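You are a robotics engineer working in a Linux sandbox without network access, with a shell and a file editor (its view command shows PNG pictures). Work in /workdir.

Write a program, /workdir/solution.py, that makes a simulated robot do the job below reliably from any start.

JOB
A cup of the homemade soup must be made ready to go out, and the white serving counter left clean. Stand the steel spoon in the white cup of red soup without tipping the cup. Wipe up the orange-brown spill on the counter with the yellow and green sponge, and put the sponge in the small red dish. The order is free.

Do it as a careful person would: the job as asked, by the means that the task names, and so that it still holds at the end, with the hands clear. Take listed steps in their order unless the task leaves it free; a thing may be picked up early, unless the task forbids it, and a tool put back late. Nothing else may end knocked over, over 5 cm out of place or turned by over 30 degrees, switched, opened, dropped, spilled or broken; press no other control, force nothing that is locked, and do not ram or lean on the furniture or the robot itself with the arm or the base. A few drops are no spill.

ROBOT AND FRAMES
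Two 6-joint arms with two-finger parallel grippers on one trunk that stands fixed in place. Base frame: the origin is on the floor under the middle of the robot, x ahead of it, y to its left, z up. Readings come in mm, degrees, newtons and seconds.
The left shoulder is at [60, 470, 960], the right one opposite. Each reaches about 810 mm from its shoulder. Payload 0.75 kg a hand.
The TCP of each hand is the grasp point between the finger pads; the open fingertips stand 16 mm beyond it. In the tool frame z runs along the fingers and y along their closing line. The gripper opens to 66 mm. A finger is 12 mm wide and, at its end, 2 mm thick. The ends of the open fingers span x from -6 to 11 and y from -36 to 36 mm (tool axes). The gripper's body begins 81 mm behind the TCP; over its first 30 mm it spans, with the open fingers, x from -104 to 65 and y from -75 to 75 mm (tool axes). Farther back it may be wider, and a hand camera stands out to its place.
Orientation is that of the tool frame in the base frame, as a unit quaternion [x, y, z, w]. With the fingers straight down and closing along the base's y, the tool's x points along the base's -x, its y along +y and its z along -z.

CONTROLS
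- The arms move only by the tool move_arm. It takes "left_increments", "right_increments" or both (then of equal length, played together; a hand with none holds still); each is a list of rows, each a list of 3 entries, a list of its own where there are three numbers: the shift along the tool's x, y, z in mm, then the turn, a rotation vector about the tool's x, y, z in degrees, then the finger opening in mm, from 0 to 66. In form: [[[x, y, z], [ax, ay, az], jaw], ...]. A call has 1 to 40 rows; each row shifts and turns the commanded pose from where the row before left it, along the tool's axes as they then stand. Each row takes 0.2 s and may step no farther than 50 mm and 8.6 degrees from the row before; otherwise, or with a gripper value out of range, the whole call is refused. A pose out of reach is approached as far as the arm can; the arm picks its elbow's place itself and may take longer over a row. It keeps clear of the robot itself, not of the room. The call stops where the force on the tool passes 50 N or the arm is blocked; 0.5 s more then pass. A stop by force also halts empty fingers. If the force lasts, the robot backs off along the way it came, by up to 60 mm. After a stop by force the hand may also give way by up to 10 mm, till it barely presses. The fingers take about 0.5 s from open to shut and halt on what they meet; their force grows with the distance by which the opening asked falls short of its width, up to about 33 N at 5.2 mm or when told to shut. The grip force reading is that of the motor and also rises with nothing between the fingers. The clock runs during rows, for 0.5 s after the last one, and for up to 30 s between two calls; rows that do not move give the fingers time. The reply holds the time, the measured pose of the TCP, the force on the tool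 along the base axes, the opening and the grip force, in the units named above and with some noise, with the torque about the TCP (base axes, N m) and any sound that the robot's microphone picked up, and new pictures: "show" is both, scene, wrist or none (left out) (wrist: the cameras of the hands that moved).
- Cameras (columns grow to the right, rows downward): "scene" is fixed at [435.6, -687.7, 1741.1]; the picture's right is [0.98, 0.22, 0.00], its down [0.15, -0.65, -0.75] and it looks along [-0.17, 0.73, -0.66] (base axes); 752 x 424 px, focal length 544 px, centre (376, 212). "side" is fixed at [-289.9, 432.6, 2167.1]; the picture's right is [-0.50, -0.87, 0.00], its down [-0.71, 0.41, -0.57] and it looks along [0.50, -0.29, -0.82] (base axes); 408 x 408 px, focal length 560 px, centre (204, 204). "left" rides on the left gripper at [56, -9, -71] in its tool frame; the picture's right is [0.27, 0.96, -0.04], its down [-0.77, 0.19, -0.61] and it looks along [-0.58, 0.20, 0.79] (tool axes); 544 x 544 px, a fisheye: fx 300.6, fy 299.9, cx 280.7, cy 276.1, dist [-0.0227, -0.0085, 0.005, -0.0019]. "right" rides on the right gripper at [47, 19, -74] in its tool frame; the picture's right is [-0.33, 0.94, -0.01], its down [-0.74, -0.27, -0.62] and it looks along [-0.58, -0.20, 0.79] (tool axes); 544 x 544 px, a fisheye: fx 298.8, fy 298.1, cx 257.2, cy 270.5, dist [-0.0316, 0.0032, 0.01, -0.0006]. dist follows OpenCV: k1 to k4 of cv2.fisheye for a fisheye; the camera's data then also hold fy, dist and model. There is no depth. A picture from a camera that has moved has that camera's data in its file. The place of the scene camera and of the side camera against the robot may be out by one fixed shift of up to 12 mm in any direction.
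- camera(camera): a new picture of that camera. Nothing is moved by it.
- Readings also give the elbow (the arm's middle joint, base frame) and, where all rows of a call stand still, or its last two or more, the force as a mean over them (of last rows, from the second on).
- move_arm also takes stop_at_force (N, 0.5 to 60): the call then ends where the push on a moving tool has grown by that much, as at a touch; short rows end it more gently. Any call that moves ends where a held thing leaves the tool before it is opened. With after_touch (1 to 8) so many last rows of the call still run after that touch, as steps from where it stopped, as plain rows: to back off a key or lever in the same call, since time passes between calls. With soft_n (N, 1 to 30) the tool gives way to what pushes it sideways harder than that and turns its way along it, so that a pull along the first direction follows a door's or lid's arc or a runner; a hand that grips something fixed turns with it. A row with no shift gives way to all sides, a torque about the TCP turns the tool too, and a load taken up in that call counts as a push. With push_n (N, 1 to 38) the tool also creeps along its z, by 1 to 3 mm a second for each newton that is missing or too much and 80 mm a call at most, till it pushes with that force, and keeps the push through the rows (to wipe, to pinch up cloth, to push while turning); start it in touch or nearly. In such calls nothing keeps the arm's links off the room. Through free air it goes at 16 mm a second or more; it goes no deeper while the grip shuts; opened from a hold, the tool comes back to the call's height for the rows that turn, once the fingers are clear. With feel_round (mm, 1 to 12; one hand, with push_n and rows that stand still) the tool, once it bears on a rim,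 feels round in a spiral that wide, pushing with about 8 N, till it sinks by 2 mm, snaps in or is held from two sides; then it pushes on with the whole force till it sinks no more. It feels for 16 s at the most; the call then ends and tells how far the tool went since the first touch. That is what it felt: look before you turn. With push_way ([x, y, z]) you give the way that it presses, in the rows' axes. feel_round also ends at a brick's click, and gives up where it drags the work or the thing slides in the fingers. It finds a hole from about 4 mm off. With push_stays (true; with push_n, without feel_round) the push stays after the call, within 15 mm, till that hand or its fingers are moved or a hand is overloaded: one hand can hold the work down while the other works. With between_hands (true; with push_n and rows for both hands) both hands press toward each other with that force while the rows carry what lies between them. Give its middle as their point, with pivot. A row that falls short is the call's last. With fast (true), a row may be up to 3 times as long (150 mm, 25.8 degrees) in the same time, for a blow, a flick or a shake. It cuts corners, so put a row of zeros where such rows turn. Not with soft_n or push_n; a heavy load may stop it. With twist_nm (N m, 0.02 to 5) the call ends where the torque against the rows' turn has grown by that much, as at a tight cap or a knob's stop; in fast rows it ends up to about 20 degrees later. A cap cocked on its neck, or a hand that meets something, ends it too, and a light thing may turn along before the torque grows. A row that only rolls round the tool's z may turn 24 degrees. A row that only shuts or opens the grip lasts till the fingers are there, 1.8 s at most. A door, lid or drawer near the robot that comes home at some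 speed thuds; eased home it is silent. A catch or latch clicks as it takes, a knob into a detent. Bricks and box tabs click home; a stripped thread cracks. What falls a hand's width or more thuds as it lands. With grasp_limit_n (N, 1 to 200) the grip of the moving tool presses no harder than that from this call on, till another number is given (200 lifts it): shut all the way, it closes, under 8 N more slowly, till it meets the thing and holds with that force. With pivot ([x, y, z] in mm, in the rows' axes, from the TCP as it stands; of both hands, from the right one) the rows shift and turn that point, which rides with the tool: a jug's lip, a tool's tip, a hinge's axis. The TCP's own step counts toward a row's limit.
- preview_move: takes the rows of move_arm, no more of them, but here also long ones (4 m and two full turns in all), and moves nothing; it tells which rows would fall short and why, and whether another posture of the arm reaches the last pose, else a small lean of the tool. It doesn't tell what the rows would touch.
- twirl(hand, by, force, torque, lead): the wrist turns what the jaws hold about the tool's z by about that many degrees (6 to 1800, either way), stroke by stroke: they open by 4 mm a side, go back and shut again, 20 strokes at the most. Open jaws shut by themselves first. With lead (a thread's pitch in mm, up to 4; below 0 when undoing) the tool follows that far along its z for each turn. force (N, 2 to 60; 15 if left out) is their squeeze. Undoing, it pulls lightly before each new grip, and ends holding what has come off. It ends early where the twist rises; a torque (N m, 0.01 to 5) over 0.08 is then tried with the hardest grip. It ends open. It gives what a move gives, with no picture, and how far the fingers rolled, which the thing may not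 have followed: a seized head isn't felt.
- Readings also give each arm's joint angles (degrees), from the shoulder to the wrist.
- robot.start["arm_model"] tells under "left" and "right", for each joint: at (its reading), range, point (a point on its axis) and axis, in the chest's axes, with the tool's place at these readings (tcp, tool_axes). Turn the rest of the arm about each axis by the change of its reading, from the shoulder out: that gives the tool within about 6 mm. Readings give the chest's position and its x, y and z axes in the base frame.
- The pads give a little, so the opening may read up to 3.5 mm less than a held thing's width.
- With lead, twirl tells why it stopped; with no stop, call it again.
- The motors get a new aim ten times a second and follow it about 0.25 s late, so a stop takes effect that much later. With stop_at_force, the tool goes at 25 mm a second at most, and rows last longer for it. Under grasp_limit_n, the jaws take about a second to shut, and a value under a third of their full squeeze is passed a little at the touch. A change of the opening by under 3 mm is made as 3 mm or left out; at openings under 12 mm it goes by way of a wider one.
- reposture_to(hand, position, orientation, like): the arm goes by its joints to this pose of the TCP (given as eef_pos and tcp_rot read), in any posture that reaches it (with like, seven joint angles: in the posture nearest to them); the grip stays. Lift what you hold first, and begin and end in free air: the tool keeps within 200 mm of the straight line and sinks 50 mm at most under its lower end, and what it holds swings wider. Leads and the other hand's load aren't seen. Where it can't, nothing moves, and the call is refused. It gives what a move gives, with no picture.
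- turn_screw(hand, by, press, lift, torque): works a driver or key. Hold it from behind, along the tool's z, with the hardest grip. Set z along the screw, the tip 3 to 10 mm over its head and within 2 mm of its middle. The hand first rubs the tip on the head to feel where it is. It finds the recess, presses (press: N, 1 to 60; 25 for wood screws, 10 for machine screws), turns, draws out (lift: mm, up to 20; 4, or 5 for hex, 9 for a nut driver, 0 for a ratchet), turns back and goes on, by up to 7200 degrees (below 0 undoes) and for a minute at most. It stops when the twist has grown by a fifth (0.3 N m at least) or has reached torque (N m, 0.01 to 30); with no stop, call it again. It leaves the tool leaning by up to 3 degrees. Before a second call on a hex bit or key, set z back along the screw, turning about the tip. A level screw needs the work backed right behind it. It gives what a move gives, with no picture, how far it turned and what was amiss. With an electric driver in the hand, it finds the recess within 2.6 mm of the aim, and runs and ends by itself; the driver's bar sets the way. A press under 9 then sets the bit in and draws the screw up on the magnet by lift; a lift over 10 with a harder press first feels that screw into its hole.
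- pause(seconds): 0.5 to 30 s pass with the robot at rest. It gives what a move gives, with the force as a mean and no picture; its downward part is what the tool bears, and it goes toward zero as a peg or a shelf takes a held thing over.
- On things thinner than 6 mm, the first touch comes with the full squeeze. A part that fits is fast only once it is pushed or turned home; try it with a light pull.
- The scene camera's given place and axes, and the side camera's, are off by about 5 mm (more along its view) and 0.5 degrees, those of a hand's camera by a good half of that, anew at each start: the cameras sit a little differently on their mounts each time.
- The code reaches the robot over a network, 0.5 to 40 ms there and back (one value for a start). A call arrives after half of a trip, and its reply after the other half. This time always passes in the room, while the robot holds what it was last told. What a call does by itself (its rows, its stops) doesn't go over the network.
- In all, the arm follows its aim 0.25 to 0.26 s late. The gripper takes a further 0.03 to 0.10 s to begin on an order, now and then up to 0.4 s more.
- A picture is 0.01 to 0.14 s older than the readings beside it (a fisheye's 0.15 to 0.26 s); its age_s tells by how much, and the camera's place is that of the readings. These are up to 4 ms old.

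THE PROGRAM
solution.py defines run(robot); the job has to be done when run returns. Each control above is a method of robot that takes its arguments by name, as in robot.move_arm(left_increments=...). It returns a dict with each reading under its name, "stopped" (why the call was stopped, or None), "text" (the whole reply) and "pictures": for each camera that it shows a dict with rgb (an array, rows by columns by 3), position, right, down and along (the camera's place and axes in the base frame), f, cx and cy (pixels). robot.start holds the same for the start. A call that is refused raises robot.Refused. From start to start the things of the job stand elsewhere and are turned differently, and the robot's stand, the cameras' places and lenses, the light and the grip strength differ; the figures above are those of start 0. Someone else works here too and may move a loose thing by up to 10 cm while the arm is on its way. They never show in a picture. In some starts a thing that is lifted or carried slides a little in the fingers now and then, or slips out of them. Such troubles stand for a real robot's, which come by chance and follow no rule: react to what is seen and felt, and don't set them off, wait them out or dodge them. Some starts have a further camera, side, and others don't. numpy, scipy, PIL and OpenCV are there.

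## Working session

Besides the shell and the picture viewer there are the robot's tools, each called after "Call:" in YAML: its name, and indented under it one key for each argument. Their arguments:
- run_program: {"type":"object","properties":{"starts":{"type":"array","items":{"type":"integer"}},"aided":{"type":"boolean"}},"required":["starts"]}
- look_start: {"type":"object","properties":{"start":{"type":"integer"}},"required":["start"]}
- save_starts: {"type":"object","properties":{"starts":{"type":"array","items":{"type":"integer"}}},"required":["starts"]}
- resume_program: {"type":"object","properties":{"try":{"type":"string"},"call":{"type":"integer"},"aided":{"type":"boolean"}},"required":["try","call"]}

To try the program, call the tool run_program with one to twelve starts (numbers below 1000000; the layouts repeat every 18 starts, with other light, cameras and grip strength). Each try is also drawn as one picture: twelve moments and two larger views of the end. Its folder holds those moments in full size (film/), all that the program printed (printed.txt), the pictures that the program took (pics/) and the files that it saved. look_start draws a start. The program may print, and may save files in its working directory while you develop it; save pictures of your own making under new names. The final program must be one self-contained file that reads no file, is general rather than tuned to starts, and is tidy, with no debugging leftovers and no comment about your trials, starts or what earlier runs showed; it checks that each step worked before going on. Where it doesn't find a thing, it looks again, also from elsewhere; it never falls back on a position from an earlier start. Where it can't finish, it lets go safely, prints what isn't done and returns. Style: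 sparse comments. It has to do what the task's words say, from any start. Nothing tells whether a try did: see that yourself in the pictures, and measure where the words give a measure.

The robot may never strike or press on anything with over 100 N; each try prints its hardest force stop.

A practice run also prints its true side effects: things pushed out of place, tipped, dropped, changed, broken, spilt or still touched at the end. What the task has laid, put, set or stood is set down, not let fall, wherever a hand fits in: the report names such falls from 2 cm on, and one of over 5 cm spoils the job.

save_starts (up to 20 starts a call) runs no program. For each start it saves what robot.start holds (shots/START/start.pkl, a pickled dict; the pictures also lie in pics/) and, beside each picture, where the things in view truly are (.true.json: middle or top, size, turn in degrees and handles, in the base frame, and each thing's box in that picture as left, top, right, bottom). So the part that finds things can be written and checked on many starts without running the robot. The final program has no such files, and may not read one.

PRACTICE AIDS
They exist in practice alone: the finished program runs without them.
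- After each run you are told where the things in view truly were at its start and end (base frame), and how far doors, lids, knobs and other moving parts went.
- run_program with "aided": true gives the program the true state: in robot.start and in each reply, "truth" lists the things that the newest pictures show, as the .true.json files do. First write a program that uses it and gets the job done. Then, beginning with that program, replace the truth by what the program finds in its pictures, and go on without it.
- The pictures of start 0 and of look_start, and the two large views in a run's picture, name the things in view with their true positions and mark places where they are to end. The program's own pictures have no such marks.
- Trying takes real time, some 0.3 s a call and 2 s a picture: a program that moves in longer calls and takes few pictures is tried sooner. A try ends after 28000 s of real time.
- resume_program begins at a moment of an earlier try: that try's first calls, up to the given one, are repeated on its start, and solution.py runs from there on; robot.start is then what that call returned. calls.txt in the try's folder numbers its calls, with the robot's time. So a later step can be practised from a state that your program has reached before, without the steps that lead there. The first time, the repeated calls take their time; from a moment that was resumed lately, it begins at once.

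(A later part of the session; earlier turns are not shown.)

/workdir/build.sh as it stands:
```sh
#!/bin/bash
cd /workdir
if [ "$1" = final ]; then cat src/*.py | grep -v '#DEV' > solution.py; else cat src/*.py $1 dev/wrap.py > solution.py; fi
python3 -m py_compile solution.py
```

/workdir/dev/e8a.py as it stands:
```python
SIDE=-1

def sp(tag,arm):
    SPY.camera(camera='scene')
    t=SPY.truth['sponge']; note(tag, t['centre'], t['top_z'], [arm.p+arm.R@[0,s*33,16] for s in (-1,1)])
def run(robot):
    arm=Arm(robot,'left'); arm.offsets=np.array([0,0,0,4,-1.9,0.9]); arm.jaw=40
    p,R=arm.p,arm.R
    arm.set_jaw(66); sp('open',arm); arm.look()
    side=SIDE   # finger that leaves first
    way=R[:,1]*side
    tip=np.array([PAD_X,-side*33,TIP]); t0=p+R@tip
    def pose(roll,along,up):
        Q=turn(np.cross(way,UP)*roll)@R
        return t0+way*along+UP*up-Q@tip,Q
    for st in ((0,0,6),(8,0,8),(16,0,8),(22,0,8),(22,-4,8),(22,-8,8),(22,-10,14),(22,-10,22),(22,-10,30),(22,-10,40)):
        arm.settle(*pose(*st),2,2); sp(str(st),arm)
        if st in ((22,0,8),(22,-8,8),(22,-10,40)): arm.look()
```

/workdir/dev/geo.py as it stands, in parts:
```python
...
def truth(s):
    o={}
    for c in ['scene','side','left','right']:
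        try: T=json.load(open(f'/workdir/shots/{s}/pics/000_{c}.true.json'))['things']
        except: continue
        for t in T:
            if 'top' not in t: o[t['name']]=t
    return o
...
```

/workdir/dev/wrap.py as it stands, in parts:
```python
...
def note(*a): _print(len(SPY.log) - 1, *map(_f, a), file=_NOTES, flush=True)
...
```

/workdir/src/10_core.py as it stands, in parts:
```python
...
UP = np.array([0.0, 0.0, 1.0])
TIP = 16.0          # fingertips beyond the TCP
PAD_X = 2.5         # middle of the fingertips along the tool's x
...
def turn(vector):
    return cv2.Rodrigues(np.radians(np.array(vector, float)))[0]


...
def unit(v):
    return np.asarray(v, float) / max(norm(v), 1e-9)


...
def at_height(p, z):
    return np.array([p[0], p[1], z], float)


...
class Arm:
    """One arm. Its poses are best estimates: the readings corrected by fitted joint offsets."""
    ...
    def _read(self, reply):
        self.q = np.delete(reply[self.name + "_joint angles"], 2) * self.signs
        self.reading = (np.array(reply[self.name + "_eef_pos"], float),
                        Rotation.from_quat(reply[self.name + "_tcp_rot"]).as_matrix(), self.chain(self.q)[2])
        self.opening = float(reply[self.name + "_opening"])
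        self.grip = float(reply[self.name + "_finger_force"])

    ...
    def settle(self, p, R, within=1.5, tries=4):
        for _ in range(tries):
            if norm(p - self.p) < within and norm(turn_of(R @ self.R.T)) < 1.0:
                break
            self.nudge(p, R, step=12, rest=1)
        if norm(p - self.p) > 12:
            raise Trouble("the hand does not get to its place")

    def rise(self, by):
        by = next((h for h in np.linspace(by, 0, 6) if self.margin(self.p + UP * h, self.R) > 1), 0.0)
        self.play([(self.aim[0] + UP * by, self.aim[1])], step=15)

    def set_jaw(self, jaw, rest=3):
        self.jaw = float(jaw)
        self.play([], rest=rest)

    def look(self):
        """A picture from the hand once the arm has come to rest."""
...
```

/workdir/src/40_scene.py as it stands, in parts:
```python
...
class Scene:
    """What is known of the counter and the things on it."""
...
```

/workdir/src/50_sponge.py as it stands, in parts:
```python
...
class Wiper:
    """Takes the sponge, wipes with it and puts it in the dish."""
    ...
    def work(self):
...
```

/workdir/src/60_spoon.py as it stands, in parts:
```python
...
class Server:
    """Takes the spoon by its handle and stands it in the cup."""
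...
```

```bash
cd /workdir && cat > dev/e8.py <<'E'

def sp(tag,arm):
    SPY.camera(camera='scene')
    t=SPY.truth['sponge']; note(tag, t['centre'], t['top_z'], [arm.p+arm.R@[0,s*arm.opening/2,16] for s in (-1,1)], arm.opening)
def run(robot):
    arm=Arm(robot,'left'); arm.offsets=np.array([0,0,0,4,-1.9,0.9]); arm.jaw=66
    p,R=arm.p,arm.R
    side=1   # free finger
    way=R[:,1]*side
    t0=p+R@np.array([PAD_X,-side*33,TIP])
    def pose(roll,along,up):
        Q=turn(np.cross(way,UP)*roll)@R
        return t0+way*along+UP*up-Q@np.array([PAD_X,-side*arm.jaw/2,TIP]),Q
    arm.look()
    if MODE==0:
      for st in ((8,0,-8),(16,0,-16),(16,-3,-17),(16,-6,-17),(16,-9,-17),(16,-10,-8),(16,-10,0),(16,-10,10)):
        arm.settle(*pose(*st),2,2); sp(str(st),arm)
    else:
      for j in (56,46,36):
        arm.jaw=j; arm.settle(*pose(0,0,0),2,2); sp(str(j),arm)
      for st in ((8,0,0),(16,0,0),(24,0,2),(24,0,10),(24,0,20)):
        arm.settle(*pose(*st),2,2); sp(str(st),arm)
    arm.look()
E
(echo "MODE=0"; cat dev/e8.py) > dev/e8a.py; ./build.sh dev/e8a.py
```

```text
(no output)
```

Call:
resume_program:
  try: "017_start0"
  call: 99
  aided: true

```text
start 0: the program ran to its end; ended at 127 s after 24 calls; force stops 0; side effects: the hand isn't clear of sponge; picture: runs/018_start0/film.png
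truly, at the start (base frame, mm): soup spoon middle [335.0, -139.0, 959.0], turned 79.0 degrees; soup cup top [502.0, -61.0, 956.0], turned 32.0 degrees; sponge middle [348.0, 212.0, 966.0]; sponge dish top [378.0, 403.0, 954.0], turned -54.0 degrees; red sponge dish middle [378.0, 403.0, 957.0], turned -54.0 degrees; soup cup middle [502.0, -61.0, 984.0], turned 32.0 degrees
truly, at the end (base frame, mm): soup spoon middle [335.0, -139.0, 959.0], turned 79.0 degrees; sponge middle [385.0, 393.0, 970.0]; sponge dish top [379.0, 400.0, 954.0], turned -54.0 degrees; red sponge dish middle [379.0, 400.0, 957.0], turned -54.0 degrees; mug middle [478.0, 711.0, 1008.0], turned -31.0 degrees; cup rack middle [514.0, 789.0, 1013.0], turned -91.0 degrees; mug middle [563.0, 770.0, 1008.0], turned -91.0 degrees
```

```bash
cd /workdir && tail -4 runs/017_start0/calls.txt; cat runs/018_start0/notes.txt
```

```text
98 114.4 s move_arm
99 114.5 s camera
100 115.4 s move_arm
101 115.5 s camera
6 (8, 0, -8) (383.0 397.0 970.0) 986.0 ([402.4 387.3 989.2] [362.4 438.6 998.4]) 65.7
8 (16, 0, -16) (383.0 397.0 970.0) 987.0 ([403.1 387.4 982.1] [364.2 437.4 999.5]) 65.7
10 (16, -3, -17) (384.0 396.0 972.0) 991.0 ([404.5 384.7 979.4] [365.7 434.4 997.8]) 65.7
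12 (16, -6, -17) (385.0 395.0 973.0) 995.0 ([405.4 382.8 979.7] [366.3 432.3 998.0]) 65.7
14 (16, -9, -17) (385.0 394.0 975.0) 998.0 ([407.5 380.9 980.1] [368.6 430.7 998.2]) 65.7
16 (16, -10, -8) (384.0 394.0 971.0) 987.0 ([407.6 378.7 987.2] [368.8 428.5 1005.3]) 65.7
19 (16, -10, 0) (385.0 393.0 970.0) 986.0 ([408.6 378.7 996.3] [369.9 428.6 1014.5]) 65.7
22 (16, -10, 10) (385.0 393.0 970.0) 986.0 ([409.5 379.1 1003.9] [370.7 428.8 1022.3]) 65.7
```

```bash
cd /workdir && (echo "MODE=1"; cat dev/e8.py) > dev/e8a.py; ./build.sh dev/e8a.py
```

```text
(no output)
```

Call:
resume_program:
  try: "017_start0"
  call: 99
  aided: true

```text
start 0: the program ran to its end; ended at 127 s after 23 calls; force stops 0; side effects: none; picture: runs/019_start0/film.png
truly, at the start (base frame, mm): soup spoon middle [335.0, -139.0, 959.0], turned 79.0 degrees; soup cup top [502.0, -61.0, 956.0], turned 32.0 degrees; sponge middle [348.0, 212.0, 966.0]; sponge dish top [378.0, 403.0, 954.0], turned -54.0 degrees; red sponge dish middle [378.0, 403.0, 957.0], turned -54.0 degrees; soup cup middle [502.0, -61.0, 984.0], turned 32.0 degrees
truly, at the end (base frame, mm): soup spoon middle [335.0, -139.0, 959.0], turned 79.0 degrees; sponge middle [384.0, 398.0, 970.0]; sponge dish top [378.0, 403.0, 954.0], turned -54.0 degrees; red sponge dish middle [378.0, 403.0, 957.0], turned -54.0 degrees; mug middle [478.0, 711.0, 1008.0], turned -31.0 degrees; cup rack middle [514.0, 789.0, 1013.0], turned -91.0 degrees; mug middle [563.0, 770.0, 1008.0], turned -91.0 degrees
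```

```bash
cd /workdir && cat runs/019_start0/notes.txt; cat > dev/e9.py <<'E'

def sp(tag,arm):
    SPY.camera(camera='scene')
    t=SPY.truth['sponge']; note(tag, t['centre'], t['top_z'], [arm.p+arm.R@[0,s*arm.opening/2,16] for s in (-1,1)], arm.opening)
def run(robot):
    arm=Arm(robot,'left'); arm.offsets=np.array([0,0,0,4,-1.9,0.9]); arm.jaw=40
    p,R=arm.p,arm.R
    arm.set_jaw(66); sp('open',arm)
    if MODE==0:
        arm._read(robot.move_arm(left_increments=[[[0,0,-60],[0,0,0],66],[[0,0,0],[0,0,0],66]],fast=True)); sp('up',arm)
    if MODE==1:
        arm.settle(p+UP*9,R,2,2)
        for x in (10,20,30,40,48,56,64):
            arm.settle(p+UP*9+R[:,0]*x,R,2,2); sp(str(x),arm)
        arm.rise(50); sp('up',arm)
    arm.look()
E
(echo "MODE=0"; cat dev/e9.py) > dev/e8a.py; ./build.sh dev/e8a.py
```

```text
6 56 (382.0 400.0 978.0) 1002.0 ([401.4 387.2 1001.4] [367.0 431.1 1000.9]) 55.8
9 46 (382.0 400.0 976.0) 998.0 ([404.0 386.5 996.7] [375.8 422.7 996.6]) 45.9
11 36 (381.0 402.0 976.0) 997.0 ([401.8 387.7 996.1] [379.9 415.8 996.2]) 35.6
13 (8, 0, 0) (384.0 398.0 970.0) 986.0 ([402.0 386.3 997.4] [380.3 414.2 1002.1]) 35.6
15 (16, 0, 0) (384.0 398.0 970.0) 986.0 ([402.6 386.5 997.6] [381.2 413.3 1007.3]) 35.6
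17 (24, 0, 2) (384.0 398.0 970.0) 986.0 ([402.2 387.1 998.9] [382.1 412.8 1013.2]) 35.6
19 (24, 0, 10) (384.0 398.0 970.0) 986.0 ([402.7 387.3 1005.4] [382.5 412.8 1019.8]) 35.6
21 (24, 0, 20) (384.0 398.0 970.0) 986.0 ([402.3 387.2 1016.3] [382.4 412.7 1031.0]) 35.6
```

Call:
resume_program:
  try: "013_start0"
  call: 83
  aided: true

```text
start 0: the program ran to its end; ended at 108 s after 7 calls; force stops 0; side effects: none; picture: runs/020_start0/film.png
truly, at the start (base frame, mm): soup spoon middle [335.0, -139.0, 959.0], turned 79.0 degrees; soup cup top [502.0, -61.0, 956.0], turned 32.0 degrees; sponge middle [348.0, 212.0, 966.0]; sponge dish top [378.0, 403.0, 954.0], turned -54.0 degrees; red sponge dish middle [378.0, 403.0, 957.0], turned -54.0 degrees; soup cup middle [502.0, -61.0, 984.0], turned 32.0 degrees
truly, at the end (base frame, mm): soup spoon middle [335.0, -139.0, 959.0], turned 79.0 degrees; sponge middle [381.0, 405.0, 970.0]; sponge dish top [378.0, 403.0, 954.0], turned -54.0 degrees; red sponge dish middle [378.0, 403.0, 957.0], turned -54.0 degrees; mug middle [478.0, 711.0, 1008.0], turned -31.0 degrees; cup rack middle [514.0, 789.0, 1013.0], turned -91.0 degrees; mug middle [563.0, 770.0, 1008.0], turned -91.0 degrees
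```

```bash
cd /workdir && cat runs/020_start0/notes.txt; (echo "MODE=1"; cat dev/e9.py) > dev/e8a.py; ./build.sh dev/e8a.py
```

```text
3 open (381.0 405.0 970.0) 986.0 ([402.8 386.9 963.7] [362.3 438.7 963.7]) 65.7
5 up (381.0 405.0 970.0) 986.0 ([406.1 390.3 1012.7] [365.1 441.6 1014.3]) 65.7
```

Call:
resume_program:
  try: "013_start0"
  call: 83
  aided: true

```text
start 0: the program ran to its end; ended at 119 s after 25 calls; force stops 0; side effects: none; picture: runs/021_start0/film.png
truly, at the start (base frame, mm): soup spoon middle [335.0, -139.0, 959.0], turned 79.0 degrees; soup cup top [502.0, -61.0, 956.0], turned 32.0 degrees; sponge middle [348.0, 212.0, 966.0]; sponge dish top [378.0, 403.0, 954.0], turned -54.0 degrees; red sponge dish middle [378.0, 403.0, 957.0], turned -54.0 degrees; soup cup middle [502.0, -61.0, 984.0], turned 32.0 degrees
truly, at the end (base frame, mm): soup spoon middle [335.0, -139.0, 959.0], turned 79.0 degrees; sponge middle [377.0, 402.0, 970.0]; sponge dish top [378.0, 403.0, 954.0], turned -54.0 degrees; red sponge dish middle [378.0, 403.0, 957.0], turned -54.0 degrees; mug middle [478.0, 711.0, 1008.0], turned -31.0 degrees
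```

```bash
cd /workdir && cat runs/021_start0/notes.txt
```

```text
3 open (381.0 405.0 970.0) 986.0 ([402.8 386.9 963.7] [362.3 438.7 963.7]) 65.7
8 10 (378.0 403.0 970.0) 986.0 ([394.4 381.3 972.3] [354.0 433.1 972.4]) 65.7
11 20 (377.0 402.0 970.0) 986.0 ([386.4 374.6 972.5] [345.9 426.3 972.7]) 65.7
13 30 (377.0 402.0 970.0) 986.0 ([378.5 369.5 973.4] [338.0 421.2 973.5]) 65.7
15 40 (377.0 402.0 970.0) 986.0 ([370.2 363.1 972.5] [330.2 415.3 972.7]) 65.7
17 48 (377.0 402.0 970.0) 986.0 ([365.4 357.3 972.8] [325.0 409.1 973.1]) 65.7
19 56 (377.0 402.0 970.0) 986.0 ([359.5 353.7 973.3] [319.1 405.4 973.3]) 65.7
21 64 (377.0 402.0 970.0) 986.0 ([352.0 348.9 973.0] [311.5 400.7 973.1]) 65.7
23 up (377.0 402.0 970.0) 986.0 ([349.8 349.6 1017.6] [308.9 400.9 1018.3]) 65.7
```

```bash
cd /workdir && cat > dev/e10.py <<'E'

class Halt(Exception): pass
def run(robot):
    import traceback
    scene = Scene(robot)
    wiper, server = Wiper(scene), Server(scene)
    try: server.work()
    except Trouble as e: traceback.print_exc()
    def stop():
        note('offsets',wiper.arm.offsets); raise Halt()
    wiper.withdraw=stop
    try: wiper.work()
    except Halt: pass
E
./build.sh dev/e10.py
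```

```text
(no output)
```

Call:
run_program:
  starts: [1,3,8,12]
  aided: true

```text
start 1: the program ran to its end; ended at 186 s after 147 calls; force stops 0; side effects: sponge is still touched; picture: runs/022_start1/film.png
truly, at the start (base frame, mm): soup spoon middle [305.0, -89.0, 988.0], turned -89.0 degrees; soup cup top [438.0, -44.0, 985.0], turned -125.0 degrees; sponge middle [320.0, 225.0, 996.0]; sponge dish top [328.0, 361.0, 983.0], turned 94.0 degrees; red sponge dish middle [328.0, 361.0, 986.0], turned 94.0 degrees; soup cup middle [438.0, -44.0, 1014.0], turned -125.0 degrees
truly, at the end (base frame, mm): soup spoon middle [481.0, -36.0, 1046.0], turned -168.0 degrees; soup cup top [439.0, -43.0, 985.0], turned -125.0 degrees; sponge middle [327.0, 358.0, 1002.0]; sponge dish top [328.0, 361.0, 983.0], turned 94.0 degrees; red sponge dish middle [328.0, 361.0, 986.0], turned 94.0 degrees; mug middle [423.0, 744.0, 1038.0], turned -29.0 degrees; soup cup middle [439.0, -43.0, 1014.0], turned -125.0 degrees

start 3: the program ran to its end; ended at 167 s after 140 calls; force stops 0; side effects: sponge is still touched; picture: runs/022_start3/film.png
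truly, at the start (base frame, mm): soup spoon middle [374.0, 129.0, 991.0], turned -90.0 degrees; sponge middle [358.0, 482.0, 998.0]; sponge dish top [501.0, 578.0, 985.0], turned -81.0 degrees; red sponge dish middle [501.0, 578.0, 988.0], turned -81.0 degrees; soup cup middle [464.0, 52.0, 1016.0], turned -90.0 degrees; far fridge door middle [-51.0, -704.0, 1153.0], turned to 0.0 degrees (shut 0.0, open 110.0)
truly, at the end (base frame, mm): soup spoon middle [470.0, 10.0, 1048.0], turned 100.0 degrees; sponge middle [500.0, 577.0, 1002.0]; sponge dish top [501.0, 578.0, 985.0], turned -81.0 degrees; red sponge dish middle [501.0, 578.0, 988.0], turned -81.0 degrees; far fridge door middle [-51.0, -704.0, 1153.0], turned to 0.0 degrees (shut 0.0, open 110.0); mug middle [480.0, 992.0, 1040.0], turned -40.0 degrees
truly, parts that move: far fridge door turns from 0 (shut) to 110 (open) degrees: 0 at the start, 0 to 0 on the way, 0 at the end

start 8: the program ran to its end; ended at 141 s after 107 calls; force stops 0; side effects: sponge is still touched; picture: runs/022_start8/film.png
truly, at the start (base frame, mm): soup spoon middle [255.0, -198.0, 975.0], turned -91.0 degrees; soup cup top [460.0, -6.0, 972.0], turned -99.0 degrees; sponge middle [297.0, 200.0, 982.0]; sponge dish top [330.0, 446.0, 970.0], turned -80.0 degrees; red sponge dish middle [330.0, 446.0, 973.0], turned -80.0 degrees; soup cup middle [460.0, -6.0, 1000.0], turned -99.0 degrees
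truly, at the end (base frame, mm): soup spoon middle [296.0, -116.0, 975.0], turned -92.0 degrees; soup cup top [460.0, -6.0, 972.0], turned -99.0 degrees; sponge middle [333.0, 442.0, 991.0]; sponge dish top [330.0, 446.0, 970.0], turned -80.0 degrees; red sponge dish middle [330.0, 446.0, 973.0], turned -80.0 degrees; mug middle [447.0, 709.0, 1024.0], turned -33.0 degrees; cup rack middle [486.0, 788.0, 1030.0], turned -93.0 degrees; mug middle [536.0, 766.0, 1024.0], turned -93.0 degrees; brown serving tray middle [478.0, 830.0, 977.0], turned -93.0 degrees
Traceback (most recent call last):
  File "solution.py", line 1236, in run
    try: server.work()
         ~~~~~~~~~~~^^
  File "solution.py", line 1216, in work
    self.take()
    ~~~~~~~~~^^
  File "solution.py", line 1122, in take
    raise Trouble("the spoon is not under the hand")
<run_path>.Trouble: the spoon is not under the hand

start 12: the program ran to its end; ended at 133 s after 99 calls; force stops 0; side effects: sponge is still touched; picture: runs/022_start12/film.png
truly, at the start (base frame, mm): soup spoon middle [455.0, -117.0, 984.0], turned -77.0 degrees; soup cup top [569.0, -188.0, 980.0], turned -128.0 degrees; sponge middle [425.0, 260.0, 991.0]; sponge dish top [551.0, 281.0, 978.0], turned 101.0 degrees; red sponge dish middle [551.0, 281.0, 981.0], turned 101.0 degrees; soup cup middle [569.0, -188.0, 1009.0], turned -128.0 degrees
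truly, at the end (base frame, mm): soup spoon middle [491.0, -61.0, 984.0], turned -74.0 degrees; soup cup top [569.0, -188.0, 980.0], turned -128.0 degrees; sponge middle [549.0, 277.0, 998.0]; sponge dish top [551.0, 281.0, 978.0], turned 101.0 degrees; red sponge dish middle [551.0, 281.0, 981.0], turned 101.0 degrees; soup cup middle [569.0, -188.0, 1009.0], turned -128.0 degrees
Traceback (most recent call last):
  File "solution.py", line 1236, in run
    try: server.work()
         ~~~~~~~~~~~^^
  File "solution.py", line 1216, in work
    self.take()
    ~~~~~~~~~^^
  File "solution.py", line 1122, in take
    raise Trouble("the spoon is not under the hand")
<run_path>.Trouble: the spoon is not under the hand
```

```bash
cd /workdir; for d in runs/022_*; do echo == $d; cat $d/notes.txt; tail -5 $d/printed.txt; done
```

```text
== runs/022_start1
4 cup 1 [456.6 -44.0 1031.6] 127.8 [76.5 82.2] [0.0 -0.2 -0.4 -2.3 -3.2 -1.1] miss 0.52 1.89
7 cup 2 [451.5 -42.9 1032.5] 127.8 [76.4 82.0] [0.0 -0.3 -0.8 -1.6 -2.7 -1.1] miss 0.62 1.51
10 cup 3 [451.0 -47.8 1030.2] 127.8 [77.9 83.2] [0.0 -1.1 -0.1 -1.8 -1.9 0.1] miss 0.74 1.83
13 cup 4 [457.0 -46.0 1023.0] 127.8 [78.2 83.1] [0.0 -0.5 0.2 -2.6 -2.8 0.3] miss 1.11 1.77
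16 spoon ([322.0 -84.0 980.1] 271.0 0.47)
19 spoon ([322.0 -87.0 980.1] 272.0 0.49)
19 style right (-10 0 0)
22 spoon ([321.0 -88.0 980.1] 272.0 0.47)
34 shut [-0.3 -0.4 2.1] 9.20
36 hold 9.20 33.4
37 hold 9.20 33.2
37 glance 0.61 [-113.7 -13.4 104.4]
40 hold 9.20 32.8
40 cup 1 [455.2 -48.8 1023.6] 115.0 [78.4 82.9] [0.0 -0.4 0.2 -3.1 -2.9 0.2] miss 1.40 0.69
40 glance 0.51 [-151.0 -27.0 105.6]
43 hold 9.20 32.7
43 cup 2 [457.5 -51.8 1023.7] 115.0 [78.5 82.8] [0.0 -0.3 0.1 -3.8 -2.7 0.1] miss 1.17 3.34
43 release 0.00 [54.0 24.9 70.4 -49.7 46.4 -114.8]
50 hold 9.20 33.2
57 TRUE down [45.0 8.0 76.0] -169.0 51 believed [40.6 9.6 83.8]
62 TRUE away [42.0 7.0 67.0] -168.0 43 believed
70 dish 1 [331.1 360.6 994.2] 6.99 [142.8 98.6] [0.0 0.1 0.2 2.6 -1.4 0.0] miss 0.61 0.99
73 dish 2 [333.8 367.9 993.8] 5.65 [143.4 98.7] [-0.0 0.2 -0.0 3.8 -2.0 1.6] miss 0.75 2.26
76 dish 3 [332.2 370.6 994.2] 5.90 [142.4 98.0] [-0.0 0.1 0.3 4.2 -1.8 1.4] miss 0.75 2.49
79 stains ((3181 [334.2 117.7 981.8]))
82 sponge 1 [328.8 237.3 1012.2] 94.5 [94.7 64.6] [-0.0 0.1 0.1 4.3 -1.7 1.5] miss 0.46 0.05
85 sponge 2 [329.3 237.5 1011.9] 94.4 [94.9 64.7] [-0.0 0.1 0.1 4.4 -1.5 1.5] miss 0.43 0.10
89 sponge 3 [330.1 238.1 1011.9] 94.5 [94.9 64.7] [-0.0 0.1 0.1 4.6 -1.7 1.3] miss 0.47 0.22
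93 sponge 4 [330.3 238.2 1011.9] 94.6 [95.1 64.7] [-0.0 0.0 0.1 4.6 -1.7 1.3] miss 0.47 0.31
111 in hand [0.4 0.3 -6.8 1.0] [0.2 0.6 0.9]
  [112 row 2 (left hand): the held thing left the tool]
118 w [22.0 -3.6 -2.3] -8.54 8.30
119 w [23.5 15.1 -6.3] -5.48 8.20
120 w [9.7 38.9 -6.4] -1.86 7.70
121 w [-17.8 25.8 -5.4] 0.86 8.40
122 w [-38.7 1.4 0.4] -2.70 7.30
123 w [-23.4 -22.9 -1.5] -4.34 7.30
124 w [-3.8 -33.8 -1.8] -5.65 7.60
125 w [20.3 -23.8 -1.8] -6.87 7.70
126 w [29.6 -7.4 -4.9] -5.09 8.10
127 w [26.9 25.8 -5.9] -2.03 7.60
128 w [7.7 37.8 -5.5] 0.70 7.80
129 w [-20.1 25.8 -5.1] 2.92 7.60
130 w [-37.5 -0.8 2.2] -2.35 7.40
131 w [-23.3 -22.5 -1.5] -3.99 7.70
132 w [-3.1 -33.9 -2.2] -4.80 7.80
133 w [21.3 -23.3 -1.7] -6.11 7.80
134 w [28.9 -8.8 -5.1] -4.13 8.00
136 glance 0.48
139 stains ()
139 glance 0.43
142 dish 1 [331.6 369.9 995.1] 6.34 [142.9 98.0] [-0.0 0.2 0.3 4.5 -1.8 1.3] miss 1.27 0.25
147 offsets [-0.0 0.2 0.3 4.5 -1.8 1.3]
== runs/022_start12
4 cup 1 [579.1 -177.1 1033.8] 127.9 [76.6 82.1] [-0.0 -0.2 -0.4 1.1 -3.4 0.5] miss 0.83 1.48
7 cup 2 [574.6 -173.9 1026.2] 127.9 [77.3 82.6] [-0.0 -0.2 -0.6 2.2 -2.3 1.6] miss 0.77 1.58
11 cup 3 [571.2 -182.5 1027.3] 127.9 [78.2 83.4] [0.0 -1.4 -0.0 1.4 -1.2 3.6] miss 0.91 3.39
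14 cup 4 [576.6 -181.9 1019.8] 127.9 [79.0 83.9] [0.0 -0.9 0.3 0.7 -1.9 3.4] miss 1.15 2.43
17 spoon ([461.0 -113.0 976.5] 279.0 0.52)
20 spoon ([462.0 -113.0 976.5] 285.0 0.55)
20 style right (-10 8 0)
23 spoon None
27 dish 1 [553.1 282.4 989.6] 9.24 [142.5 98.3] [0.0 0.2 0.1 1.0 -0.9 0.2] miss 0.61 0.26
30 dish 2 [551.1 284.1 989.7] 9.76 [141.7 97.8] [0.0 0.3 -0.0 1.1 -0.6 -0.2] miss 0.65 0.26
33 dish 3 [551.4 284.9 989.7] 10.3 [141.4 97.7] [-0.0 0.2 0.3 1.4 -0.8 -0.6] miss 0.63 0.39
36 stains ((3404 [440.0 147.0 977.3]))
39 sponge 1 [427.0 263.5 1007.7] 98.7 [94.5 64.6] [-0.0 0.2 0.1 1.5 -0.8 -0.6] miss 0.36 0.04
42 sponge 2 [427.8 265.1 1007.4] 98.6 [95.2 65.1] [-0.0 0.1 0.1 1.6 -0.6 -0.6] miss 0.37 0.18
45 sponge 3 [428.8 265.5 1007.1] 98.8 [95.8 65.4] [-0.0 -0.0 0.0 1.8 -0.7 -0.7] miss 0.38 0.42
48 sponge 4 [429.0 265.3 1007.0] 98.8 [95.9 65.4] [-0.0 -0.0 0.0 1.8 -0.7 -0.7] miss 0.42 0.45
63 in hand [1.4 -0.5 -6.3 -0.9] [0.2 0.5 0.7]
70 w [23.6 -1.2 -1.4] -4.80 7.60
71 w [22.2 13.8 -4.7] -3.16 7.70
72 w [5.4 37.1 -5.1] -1.00 7.70
73 w [-16.4 30.6 -5.1] 1.16 7.40
74 w [-38.3 -1.0 0.1] -1.98 7.20
75 w [-22.9 -22.4 -1.6] -3.43 6.80
76 w [-1.6 -34.6 -1.8] -4.61 7.20
77 w [20.5 -23.5 -2.3] -5.29 7.30
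78 w [28.6 -8.4 -5.9] -2.47 7.30
79 w [25.9 23.4 -5.6] 0.08 7.60
80 w [6.6 40.1 -5.5] 2.63 7.60
81 w [-20.5 26.1 -5.0] 4.70 7.40
82 w [-36.5 -1.2 5.0] -3.24 7.20
83 w [-22.2 -21.3 -1.2] -5.09 7.30
84 w [-1.8 -34.6 -2.2] -5.87 7.20
85 w [20.3 -25.7 -2.5] -6.35 7.20
86 w [29.0 -6.4 -5.7] -3.73 7.90
88 glance 0.36
91 stains ()
91 glance 0.42
94 dish 1 [553.0 282.7 989.7] 10.2 [141.6 97.6] [-0.0 0.3 0.1 1.4 -0.7 -0.6] miss 0.80 0.51
99 offsets [-0.0 0.3 0.1 1.4 -0.7 -0.6]
    self.take()
    ~~~~~~~~~^^
  File "solution.py", line 1122, in take
    raise Trouble("the spoon is not under the hand")
<run_path>.Trouble: the spoon is not under the hand
== runs/022_start3
3 cup 1 [467.0 47.2 1029.2] 53.6 [76.4 82.3] [0.0 0.1 0.0 0.5 -0.8 0.3] miss 0.59 0.11
6 cup 2 [469.3 50.1 1028.6] 53.6 [76.6 82.4] [-0.0 0.1 -0.2 0.9 -0.4 0.2] miss 0.59 0.15
9 cup 3 [468.5 53.7 1031.6] 53.6 [78.3 83.9] [-0.0 -0.8 -0.2 1.5 0.7 -0.3] miss 1.11 0.81
12 cup 4 [468.2 44.8 1019.6] 53.6 [78.8 83.7] [0.0 0.0 0.2 -0.0 -0.3 0.6] miss 1.35 0.07
15 spoon ([377.0 104.0 976.4] 271.0 0.46)
18 spoon ([376.0 103.0 976.4] 270.0 0.45)
18 style left (0 0 0)
21 spoon ([376.0 99.0 976.4] 269.0 0.41)
32 shut [-0.2 1.0 3.8] 5.60
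34 hold 5.60 27.9
35 hold 5.60 28.1
35 glance 0.61 [25.4 143.6 154.1]
39 hold 5.60 27.5
39 cup 1 [467.5 45.3 1018.9] 35.2 [78.8 83.6] [0.0 -0.1 0.1 -0.5 -0.2 -0.0] miss 0.54 1.12
39 glance 0.50 [77.6 124.6 154.1]
42 hold 5.60 27.8
42 cup 2 [465.8 44.8 1019.2] 35.2 [78.8 83.5] [0.0 0.1 0.3 -0.7 -0.3 -0.3] miss 0.62 2.05
42 release 2.00 [-45.3 23.8 67.0 -23.6 40.4 -133.1]
48 hold 5.60 28.0
54 TRUE down [4.0 -65.0 97.0] 87.0 53 believed [0.5 -42.2 82.6]
59 TRUE away [6.0 -42.0 67.0] 100.0 43 believed
66 dish 1 [507.6 575.0 990.4] 8.16 [145.0 99.1] [-0.0 0.5 0.5 -0.7 -0.4 -0.2] miss 0.64 0.53
69 dish 2 [500.0 574.1 990.7] 8.14 [145.1 99.2] [0.0 0.3 0.7 -0.6 0.4 -0.2] miss 0.81 1.46
72 dish 3 [499.2 574.0 990.8] 8.13 [144.5 99.2] [-0.0 0.2 0.7 -0.5 0.5 -0.3] miss 0.91 1.64
75 stains ((3521 [401.5 329.5 978.2]))
78 sponge 1 [354.9 478.4 1009.5] 7.45 [95.3 65.1] [-0.0 0.2 0.7 -0.4 0.5 -0.3] miss 0.40 0.01
82 sponge 2 [354.5 479.6 1009.5] 7.40 [95.4 65.0] [-0.0 0.2 0.7 -0.3 0.5 -0.2] miss 0.40 0.05
85 sponge 3 [354.6 481.1 1009.4] 7.44 [95.9 65.4] [0.0 0.1 0.6 -0.1 0.5 -0.2] miss 0.51 0.30
88 sponge 4 [354.2 482.0 1009.8] 7.45 [96.1 65.4] [0.0 0.1 0.5 0.1 0.6 -0.2] miss 0.64 0.59
105 in hand [2.7 0.7 -5.9 0.2] [0.1 0.5 0.8]
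112 w [23.2 -0.2 -4.1] -5.12 7.50
113 w [27.4 13.5 -5.1] -3.01 8.30
114 w [3.8 37.5 -4.7] -1.36 7.50
115 w [-21.4 28.5 -3.9] -0.45 7.20
116 w [-33.5 1.8 -3.9] 0.45 7.30
117 w [-26.3 -22.2 -0.4] -2.20 6.80
118 w [-2.7 -33.3 -2.6] -2.59 7.60
119 w [23.7 -24.8 -2.4] -3.25 7.30
120 w [32.5 -3.2 -2.3] -4.00 7.50
121 w [25.0 18.3 -4.8] -2.19 7.90
122 w [0.8 35.7 -4.3] -0.84 7.40
123 w [-20.5 27.9 -4.1] 0.26 7.10
124 w [-32.3 0.7 -4.2] 1.47 7.30
125 w [-28.3 -22.9 -0.1] -1.48 6.60
126 w [-1.2 -33.3 -2.6] -1.88 7.60
127 w [20.3 -25.4 -2.4] -2.43 7.60
128 w [32.6 -0.4 -1.9] -3.58 7.70
130 glance 0.48
133 stains ()
133 glance 0.53
136 dish 1 [497.3 576.0 991.7] 8.30 [144.6 99.1] [0.0 0.2 0.6 0.1 0.5 -0.2] miss 0.68 0.02
140 offsets [0.0 0.2 0.6 0.1 0.5 -0.2]
== runs/022_start8
8 cup 1 [458.8 14.0 1014.9] 167.4 [76.4 82.1] [-0.0 -0.1 -0.3 3.8 -2.1 2.0] miss 0.51 2.54
11 cup 2 [452.7 15.3 1013.9] 167.4 [76.4 81.9] [-0.0 -0.4 -0.4 4.5 -1.6 1.6] miss 0.54 2.91
14 cup 3 [450.9 11.3 1015.0] 167.4 [77.7 83.0] [0.0 -1.1 -0.5 4.5 -0.1 2.3] miss 0.63 4.04
17 cup 4 [458.4 13.4 1004.4] 167.4 [77.8 82.9] [0.0 -0.5 0.4 3.6 -1.7 2.6] miss 1.09 2.74
20 spoon ([257.0 -175.0 961.7] 272.0 0.46)
23 spoon ([256.0 -172.0 961.7] 272.0 0.35)
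23 style right (-10 0 0)
26 spoon None
30 dish 1 [332.4 448.2 975.9] 11.3 [144.5 99.1] [-0.0 0.4 0.6 -0.3 -1.3 0.0] miss 0.61 0.54
33 dish 2 [333.8 449.6 975.9] 10.9 [144.4 99.0] [0.0 0.3 0.6 -0.2 -1.8 0.5] miss 0.73 0.66
36 dish 3 [333.5 443.8 976.6] 11.0 [143.5 98.5] [-0.0 0.3 0.8 -0.6 -2.0 0.2] miss 0.74 0.89
39 stains ((3067 [303.7 83.0 964.1]))
42 sponge 1 [299.8 200.1 994.6] 98.8 [94.9 64.4] [-0.0 0.3 0.7 -0.5 -1.9 0.4] miss 0.38 0.05
45 sponge 2 [300.1 200.2 994.4] 98.8 [95.0 64.6] [-0.0 0.1 0.7 -0.5 -1.9 0.4] miss 0.45 0.09
49 sponge 3 [300.4 199.9 994.7] 98.8 [95.3 65.0] [-0.0 0.0 0.7 -0.4 -2.0 0.5] miss 0.48 0.21
53 sponge 4 [300.5 199.6 995.0] 98.7 [95.6 65.1] [-0.0 -0.0 0.6 -0.5 -2.0 0.5] miss 0.48 0.29
72 in hand [-1.1 -0.0 -7.9 0.9] [0.2 0.6 0.8]
78 w [21.1 -1.3 -2.7] -7.53 7.00
79 w [21.1 15.3 -6.8] -3.77 7.80
80 w [9.5 33.3 -7.6] 0.79 7.50
81 w [-17.9 24.2 -6.3] 4.04 7.30
82 w [-34.8 1.6 3.0] -1.90 7.30
83 w [-21.9 -21.7 -1.5] -3.44 7.60
84 w [-2.8 -29.4 -2.4] -3.97 7.30
85 w [21.4 -21.2 -2.9] -4.11 7.60
86 w [25.5 -7.4 -6.9] -0.24 7.50
87 w [23.4 22.7 -6.5] 3.22 7.30
88 w [6.0 34.5 -5.3] 5.47 7.90
89 w [-19.3 20.9 -4.6] 7.02 8.00
90 w [-32.0 1.0 5.8] -1.62 7.10
91 w [-21.8 -20.1 -1.0] -3.55 7.50
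92 w [-3.6 -30.3 -2.6] -3.89 8.30
93 w [20.8 -21.4 -3.0] -3.92 7.50
94 w [26.0 -7.9 -6.9] -0.06 7.70
96 glance 0.46
99 stains ()
99 glance 0.28
102 dish 1 [334.5 440.1 978.7] 10.8 [143.5 98.7] [-0.0 -0.0 0.9 -0.8 -2.8 0.5] miss 0.45 0.57
107 offsets [-0.0 -0.0 0.9 -0.8 -2.8 0.5]
    self.take()
    ~~~~~~~~~^^
  File "solution.py", line 1122, in take
    raise Trouble("the spoon is not under the hand")
<run_path>.Trouble: the spoon is not under the hand
```

```bash
cd /workdir && cat > dev/e9.py <<'E'

def sp(tag,arm):
    SPY.camera(camera='left')
    t=SPY.truth['sponge']; d=np.array(SPY.truth['red sponge dish']['centre']); note(tag, t['centre']-d, t['top_z']-d[2], d, arm.opening,arm.grip)
def run(robot):
    arm=Arm(robot,'left'); arm.jaw=40
    p,R=arm.p,arm.R
    X=unit(at_height(R[:,0],0))
    sp('shut',arm)
    arm.set_jaw(66); sp('open',arm)
    if MODE==1:
        arm.settle(p+UP*7,R,2,2); sp('7',arm)
        arm.set_jaw(58,2); arm.set_jaw(66,2); sp('pump',arm)
        for x in (10,20,30,40,48,56,64,72):
            arm.settle(p+UP*7+X*x,R,2,2); sp(str(x),arm)
        arm.rise(50); sp('up',arm)
    if MODE==2:
        for h in (7,14,21,27,33,40):
            arm.settle(p+UP*h,R,2.5,2); sp('h%d'%h,arm)
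            arm.set_jaw(58,2); arm.set_jaw(66,2); sp('  pump',arm)
E
(echo "MODE=1"; cat dev/e9.py) > dev/e8a.py; ./build.sh dev/e8a.py
```

```text
(no output)
```

Call:
resume_program:
  try: "022_start1"
  call: 147
  aided: true

```text
start 1: the program ran to its end; ended at 204 s after 30 calls; force stops 0; side effects: sponge tipped; sponge dish was pushed out of place; sponge is still touched; sponge dish hangs over the edge; picture: runs/023_start1/film.png
truly, at the start (base frame, mm): soup spoon middle [305.0, -89.0, 988.0], turned -89.0 degrees; soup cup top [438.0, -44.0, 985.0], turned -125.0 degrees; sponge middle [320.0, 225.0, 996.0]; sponge dish top [328.0, 361.0, 983.0], turned 94.0 degrees; red sponge dish middle [328.0, 361.0, 986.0], turned 94.0 degrees; soup cup middle [438.0, -44.0, 1014.0], turned -125.0 degrees
truly, at the end (base frame, mm): soup spoon middle [481.0, -36.0, 1046.0], turned -168.0 degrees; soup cup top [439.0, -43.0, 985.0], turned -125.0 degrees; sponge middle [246.0, 347.0, 1037.0]; sponge dish top [273.0, 355.0, 983.0], turned 94.0 degrees; red sponge dish middle [273.0, 355.0, 986.0], turned 94.0 degrees; mug middle [423.0, 744.0, 1038.0], turned -29.0 degrees; soup cup middle [439.0, -43.0, 1014.0], turned -125.0 degrees
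```

```bash
cd /workdir && cat runs/023_*/notes.txt; (echo "MODE=2"; cat dev/e9.py) > dev/e8a.py; ./build.sh dev/e8a.py
```

```text
2 shut [-1.0 -3.0 16.0] 34.0 [328.0 361.0 986.0] 40.8 6.80
4 open [1.0 -3.0 14.0] 30.0 [328.0 361.0 986.0] 66.0 0.60
7 7 [2.0 -3.0 20.0] 37.0 [328.0 361.0 986.0] 66.0 0.10
10 pump [1.0 -3.0 14.0] 30.0 [328.0 361.0 986.0] 66.0 0.20
13 10 [-10.0 -4.0 15.0] 33.0 [328.0 361.0 986.0] 66.0 0.10
15 20 [-17.0 -7.0 16.0] 35.0 [327.0 361.0 986.0] 66.0 0.20
18 30 [-17.0 -7.0 16.0] 34.0 [316.0 361.0 986.0] 66.0 0.30
20 40 [-16.0 -7.0 16.0] 34.0 [307.0 358.0 986.0] 66.0 0.40
22 48 [-16.0 -7.0 16.0] 34.0 [298.0 358.0 986.0] 66.0 0.20
24 56 [-17.0 -6.0 15.0] 33.0 [291.0 357.0 986.0] 66.0 0.70
26 64 [-16.0 -7.0 16.0] 34.0 [283.0 354.0 986.0] 66.0 0.10
28 72 [-16.0 -7.0 16.0] 34.0 [275.0 354.0 986.0] 66.0 0.40
30 up [-27.0 -8.0 51.0] 100.0 [273.0 355.0 986.0] 66.0 0.20
```

Call:
resume_program:
  try: "022_start1"
  call: 147
  aided: true

```text
start 1: the program ran to its end; ended at 210 s after 36 calls; force stops 0; side effects: sponge is still touched; picture: runs/024_start1/film.png
truly, at the start (base frame, mm): soup spoon middle [305.0, -89.0, 988.0], turned -89.0 degrees; soup cup top [438.0, -44.0, 985.0], turned -125.0 degrees; sponge middle [320.0, 225.0, 996.0]; sponge dish top [328.0, 361.0, 983.0], turned 94.0 degrees; red sponge dish middle [328.0, 361.0, 986.0], turned 94.0 degrees; soup cup middle [438.0, -44.0, 1014.0], turned -125.0 degrees
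truly, at the end (base frame, mm): soup spoon middle [481.0, -36.0, 1046.0], turned -168.0 degrees; soup cup top [439.0, -43.0, 985.0], turned -125.0 degrees; sponge middle [329.0, 350.0, 1013.0]; red sponge dish middle [328.0, 361.0, 986.0], turned 94.0 degrees; mug middle [423.0, 744.0, 1038.0], turned -29.0 degrees; soup cup middle [439.0, -43.0, 1014.0], turned -125.0 degrees
```

```bash
cd /workdir && cat runs/024_*/notes.txt
```

```text
2 shut [-1.0 -3.0 16.0] 34.0 [328.0 361.0 986.0] 40.8 6.80
4 open [1.0 -3.0 14.0] 30.0 [328.0 361.0 986.0] 66.0 0.60
7 h7 [2.0 -3.0 20.0] 37.0 [328.0 361.0 986.0] 66.0 0.10
10   pump [1.0 -3.0 14.0] 30.0 [328.0 361.0 986.0] 66.0 0.20
13 h14 [1.0 -3.0 21.0] 44.0 [328.0 361.0 986.0] 66.0 0.70
16   pump [-2.0 -3.0 14.0] 30.0 [328.0 361.0 986.0] 65.6 0.00
18 h21 [-3.0 -3.0 17.0] 36.0 [328.0 361.0 986.0] 65.6 0.30
21   pump [-2.0 -4.0 16.0] 35.0 [328.0 361.0 986.0] 65.6 0.00
23 h27 [2.0 -6.0 17.0] 38.0 [328.0 361.0 986.0] 65.6 0.10
26   pump [1.0 -4.0 18.0] 40.0 [328.0 361.0 986.0] 65.6 0.00
28 h33 [0.0 -6.0 22.0] 46.0 [328.0 361.0 986.0] 65.6 0.10
31   pump [0.0 -6.0 22.0] 47.0 [328.0 361.0 986.0] 65.6 0.00
33 h40 [-1.0 -10.0 28.0] 58.0 [328.0 361.0 986.0] 65.6 0.00
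36   pump [1.0 -11.0 27.0] 56.0 [328.0 361.0 986.0] 65.6 0.10
```

```bash
cd /workdir && cat >> dev/e9.py <<'E'
    if MODE==3:
        for h in (6,12):
            arm.settle(p+UP*h,R,2,2); sp('h%d'%h,arm)
            arm.set_jaw(58,2); arm.set_jaw(66,2); sp('  pump',arm)
        arm.set_jaw(46,3); sp('regrip',arm)
        arm.settle(p+UP*27,R,2,2); sp('lifted',arm)
        arm.set_jaw(66,3); sp('open',arm)
        arm.settle(p+UP*38,R,2,2); sp('up',arm)
    if MODE==4:
        for h in (6,12):
            arm.settle(p+UP*h,R,2,2); sp('h%d'%h,arm)
            arm.set_jaw(58,2); arm.set_jaw(66,2); sp('  pump',arm)
        arm.settle(p+UP*27,R,2,2); sp('lifted',arm)
        arm.set_jaw(58,2); arm.set_jaw(66,2); sp('  pump',arm)
        arm.settle(p+UP*38,R,2,2); sp('up',arm)
E
(echo "MODE=3"; cat dev/e9.py) > dev/e8a.py; ./build.sh dev/e8a.py
```

```text
(no output)
```

Call:
resume_program:
  try: "022_start1"
  call: 147
  aided: true

```text
start 1: the program ran to its end; ended at 205 s after 26 calls; force stops 0; side effects: the hand isn't clear of sponge; picture: runs/025_start1/film.png
truly, at the start (base frame, mm): soup spoon middle [305.0, -89.0, 988.0], turned -89.0 degrees; soup cup top [438.0, -44.0, 985.0], turned -125.0 degrees; sponge middle [320.0, 225.0, 996.0]; sponge dish top [328.0, 361.0, 983.0], turned 94.0 degrees; red sponge dish middle [328.0, 361.0, 986.0], turned 94.0 degrees; soup cup middle [438.0, -44.0, 1014.0], turned -125.0 degrees
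truly, at the end (base frame, mm): soup spoon middle [481.0, -36.0, 1046.0], turned -168.0 degrees; soup cup top [439.0, -43.0, 985.0], turned -125.0 degrees; sponge middle [325.0, 359.0, 1000.0]; sponge dish top [328.0, 361.0, 983.0], turned 94.0 degrees; red sponge dish middle [328.0, 361.0, 986.0], turned 94.0 degrees; mug middle [423.0, 744.0, 1038.0], turned -29.0 degrees; soup cup middle [439.0, -43.0, 1014.0], turned -125.0 degrees
```

Call:
resume_program:
  try: "013_start0"
  call: 83
  aided: true

```text
start 0: the program ran to its end; ended at 122 s after 25 calls; force stops 0; side effects: the hand isn't clear of sponge; picture: runs/026_start0/film.png
truly, at the start (base frame, mm): soup spoon middle [335.0, -139.0, 959.0], turned 79.0 degrees; soup cup top [502.0, -61.0, 956.0], turned 32.0 degrees; sponge middle [348.0, 212.0, 966.0]; sponge dish top [378.0, 403.0, 954.0], turned -54.0 degrees; red sponge dish middle [378.0, 403.0, 957.0], turned -54.0 degrees; soup cup middle [502.0, -61.0, 984.0], turned 32.0 degrees
truly, at the end (base frame, mm): soup spoon middle [335.0, -139.0, 959.0], turned 79.0 degrees; sponge middle [379.0, 402.0, 970.0]; sponge dish top [377.0, 403.0, 954.0], turned -54.0 degrees; red sponge dish middle [377.0, 403.0, 957.0], turned -54.0 degrees; mug middle [478.0, 711.0, 1008.0], turned -31.0 degrees; cup rack middle [514.0, 789.0, 1013.0], turned -91.0 degrees; mug middle [563.0, 770.0, 1008.0], turned -91.0 degrees
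```

Call:
resume_program:
  try: "022_start12"
  call: 99
  aided: true

```text
start 12: the program ran to its end; ended at 152 s after 27 calls; force stops 0; side effects: sponge is still touched; picture: runs/027_start12/film.png
truly, at the start (base frame, mm): soup spoon middle [455.0, -117.0, 984.0], turned -77.0 degrees; soup cup top [569.0, -188.0, 980.0], turned -128.0 degrees; sponge middle [425.0, 260.0, 991.0]; sponge dish top [551.0, 281.0, 978.0], turned 101.0 degrees; red sponge dish middle [551.0, 281.0, 981.0], turned 101.0 degrees; soup cup middle [569.0, -188.0, 1009.0], turned -128.0 degrees
truly, at the end (base frame, mm): soup spoon middle [491.0, -61.0, 984.0], turned -74.0 degrees; soup cup top [569.0, -188.0, 980.0], turned -128.0 degrees; sponge middle [552.0, 277.0, 1023.0]; sponge dish top [551.0, 281.0, 978.0], turned 101.0 degrees; red sponge dish middle [551.0, 281.0, 981.0], turned 101.0 degrees; soup cup middle [569.0, -188.0, 1009.0], turned -128.0 degrees
```

Call:
resume_program:
  try: "022_start8"
  call: 107
  aided: true

```text
start 8: the program ran to its end; ended at 161 s after 25 calls; force stops 0; side effects: none; picture: runs/028_start8/film.png
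truly, at the start (base frame, mm): soup spoon middle [255.0, -198.0, 975.0], turned -91.0 degrees; soup cup top [460.0, -6.0, 972.0], turned -99.0 degrees; sponge middle [297.0, 200.0, 982.0]; sponge dish top [330.0, 446.0, 970.0], turned -80.0 degrees; red sponge dish middle [330.0, 446.0, 973.0], turned -80.0 degrees; soup cup middle [460.0, -6.0, 1000.0], turned -99.0 degrees
truly, at the end (base frame, mm): soup spoon middle [296.0, -116.0, 975.0], turned -92.0 degrees; soup cup top [460.0, -6.0, 972.0], turned -99.0 degrees; sponge middle [329.0, 442.0, 986.0]; sponge dish top [329.0, 446.0, 970.0], turned -80.0 degrees; red sponge dish middle [329.0, 446.0, 973.0], turned -80.0 degrees; mug middle [447.0, 709.0, 1024.0], turned -33.0 degrees; cup rack middle [486.0, 788.0, 1030.0], turned -93.0 degrees; mug middle [536.0, 766.0, 1024.0], turned -93.0 degrees; brown serving tray middle [478.0, 830.0, 977.0], turned -93.0 degrees; mug middle [456.0, 872.0, 1024.0], turned 27.0 degrees
```

```bash
cd /workdir && tail -n 12 runs/02[5-8]_*/notes.txt
```

```text
==> runs/025_start1/notes.txt <==
2 shut [-1.0 -3.0 16.0] 34.0 [328.0 361.0 986.0] 40.8 6.80
4 open [1.0 -3.0 14.0] 30.0 [328.0 361.0 986.0] 66.0 0.60
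7 h6 [2.0 -3.0 19.0] 36.0 [328.0 361.0 986.0] 66.0 0.10
10   pump [1.0 -3.0 14.0] 30.0 [328.0 361.0 986.0] 66.0 0.20
13 h12 [1.0 -4.0 19.0] 41.0 [328.0 361.0 986.0] 66.0 0.00
16   pump [-2.0 -4.0 14.0] 30.0 [328.0 361.0 986.0] 65.6 0.50
  [17 row 3 (left hand): the held thing left the tool]
18 regrip [-2.0 -4.0 14.0] 31.0 [328.0 361.0 986.0] 45.6 3.20
21 lifted [-3.0 -3.0 23.0] 41.0 [328.0 361.0 986.0] 45.6 3.10
23 open [-3.0 -2.0 14.0] 30.0 [328.0 361.0 986.0] 65.6 0.00
26 up [-3.0 -2.0 14.0] 30.0 [328.0 361.0 986.0] 65.6 0.00

==> runs/026_start0/notes.txt <==
2 shut [1.0 1.0 15.0] 32.0 [378.0 403.0 957.0] 40.9 7.30
4 open [3.0 2.0 13.0] 29.0 [378.0 403.0 957.0] 65.7 0.00
7 h6 [3.0 2.0 13.0] 29.0 [378.0 403.0 957.0] 65.7 0.10
10   pump [3.0 2.0 13.0] 29.0 [378.0 403.0 957.0] 66.0 0.10
13 h12 [3.0 2.0 13.0] 29.0 [378.0 403.0 957.0] 66.0 0.10
16   pump [3.0 2.0 13.0] 29.0 [378.0 403.0 957.0] 66.0 0.00
  [17 row 3 (left hand): the held thing left the tool]
18 regrip [3.0 2.0 14.0] 30.0 [378.0 403.0 957.0] 46.2 4.00
21 lifted [3.0 3.0 27.0] 45.0 [377.0 403.0 957.0] 45.9 3.90
23 open [2.0 -1.0 13.0] 29.0 [377.0 403.0 957.0] 66.0 0.00
25 up [2.0 -1.0 13.0] 29.0 [377.0 403.0 957.0] 66.0 0.00

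==> runs/027_start12/notes.txt <==
2 shut [-2.0 -4.0 17.0] 34.0 [551.0 281.0 981.0] 41.2 6.90
4 open [-2.0 -3.0 14.0] 30.0 [551.0 281.0 981.0] 66.1 0.00
7 h6 [-1.0 -4.0 30.0] 47.0 [551.0 281.0 981.0] 66.1 0.00
10   pump [1.0 -4.0 14.0] 30.0 [551.0 281.0 981.0] 65.8 0.50
13 h12 [1.0 -4.0 14.0] 30.0 [551.0 281.0 981.0] 65.8 0.50
16   pump [1.0 -4.0 14.0] 30.0 [551.0 281.0 981.0] 66.1 0.10
  [17 row 1 (left hand): the held thing left the tool]
19 regrip [2.0 -4.0 13.0] 30.0 [551.0 281.0 981.0] 45.8 3.90
22 lifted [4.0 -2.0 15.0] 34.0 [551.0 281.0 981.0] 45.5 2.90
24 open [4.0 -3.0 14.0] 30.0 [551.0 281.0 981.0] 65.5 0.40
27 up [0.0 -4.0 42.0] 63.0 [551.0 281.0 981.0] 65.5 0.30

==> runs/028_start8/notes.txt <==
2 shut [3.0 -4.0 18.0] 35.0 [330.0 446.0 973.0] 41.6 6.90
4 open [4.0 -4.0 13.0] 30.0 [330.0 446.0 973.0] 65.8 0.50
7 h6 [4.0 -4.0 18.0] 39.0 [330.0 446.0 973.0] 65.8 0.40
10   pump [2.0 -4.0 13.0] 29.0 [330.0 446.0 973.0] 65.8 0.20
13 h12 [4.0 -4.0 18.0] 37.0 [330.0 446.0 973.0] 65.8 0.50
16   pump [3.0 -4.0 13.0] 29.0 [330.0 446.0 973.0] 65.8 0.00
  [17 row 3 (left hand): the held thing left the tool]
18 regrip [3.0 -4.0 13.0] 30.0 [330.0 446.0 973.0] 45.8 3.50
21 lifted [3.0 -3.0 25.0] 44.0 [329.0 446.0 973.0] 45.7 2.60
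23 open [0.0 -4.0 13.0] 29.0 [329.0 446.0 973.0] 65.8 0.10
25 up [0.0 -4.0 13.0] 29.0 [329.0 446.0 973.0] 65.8 0.00
```

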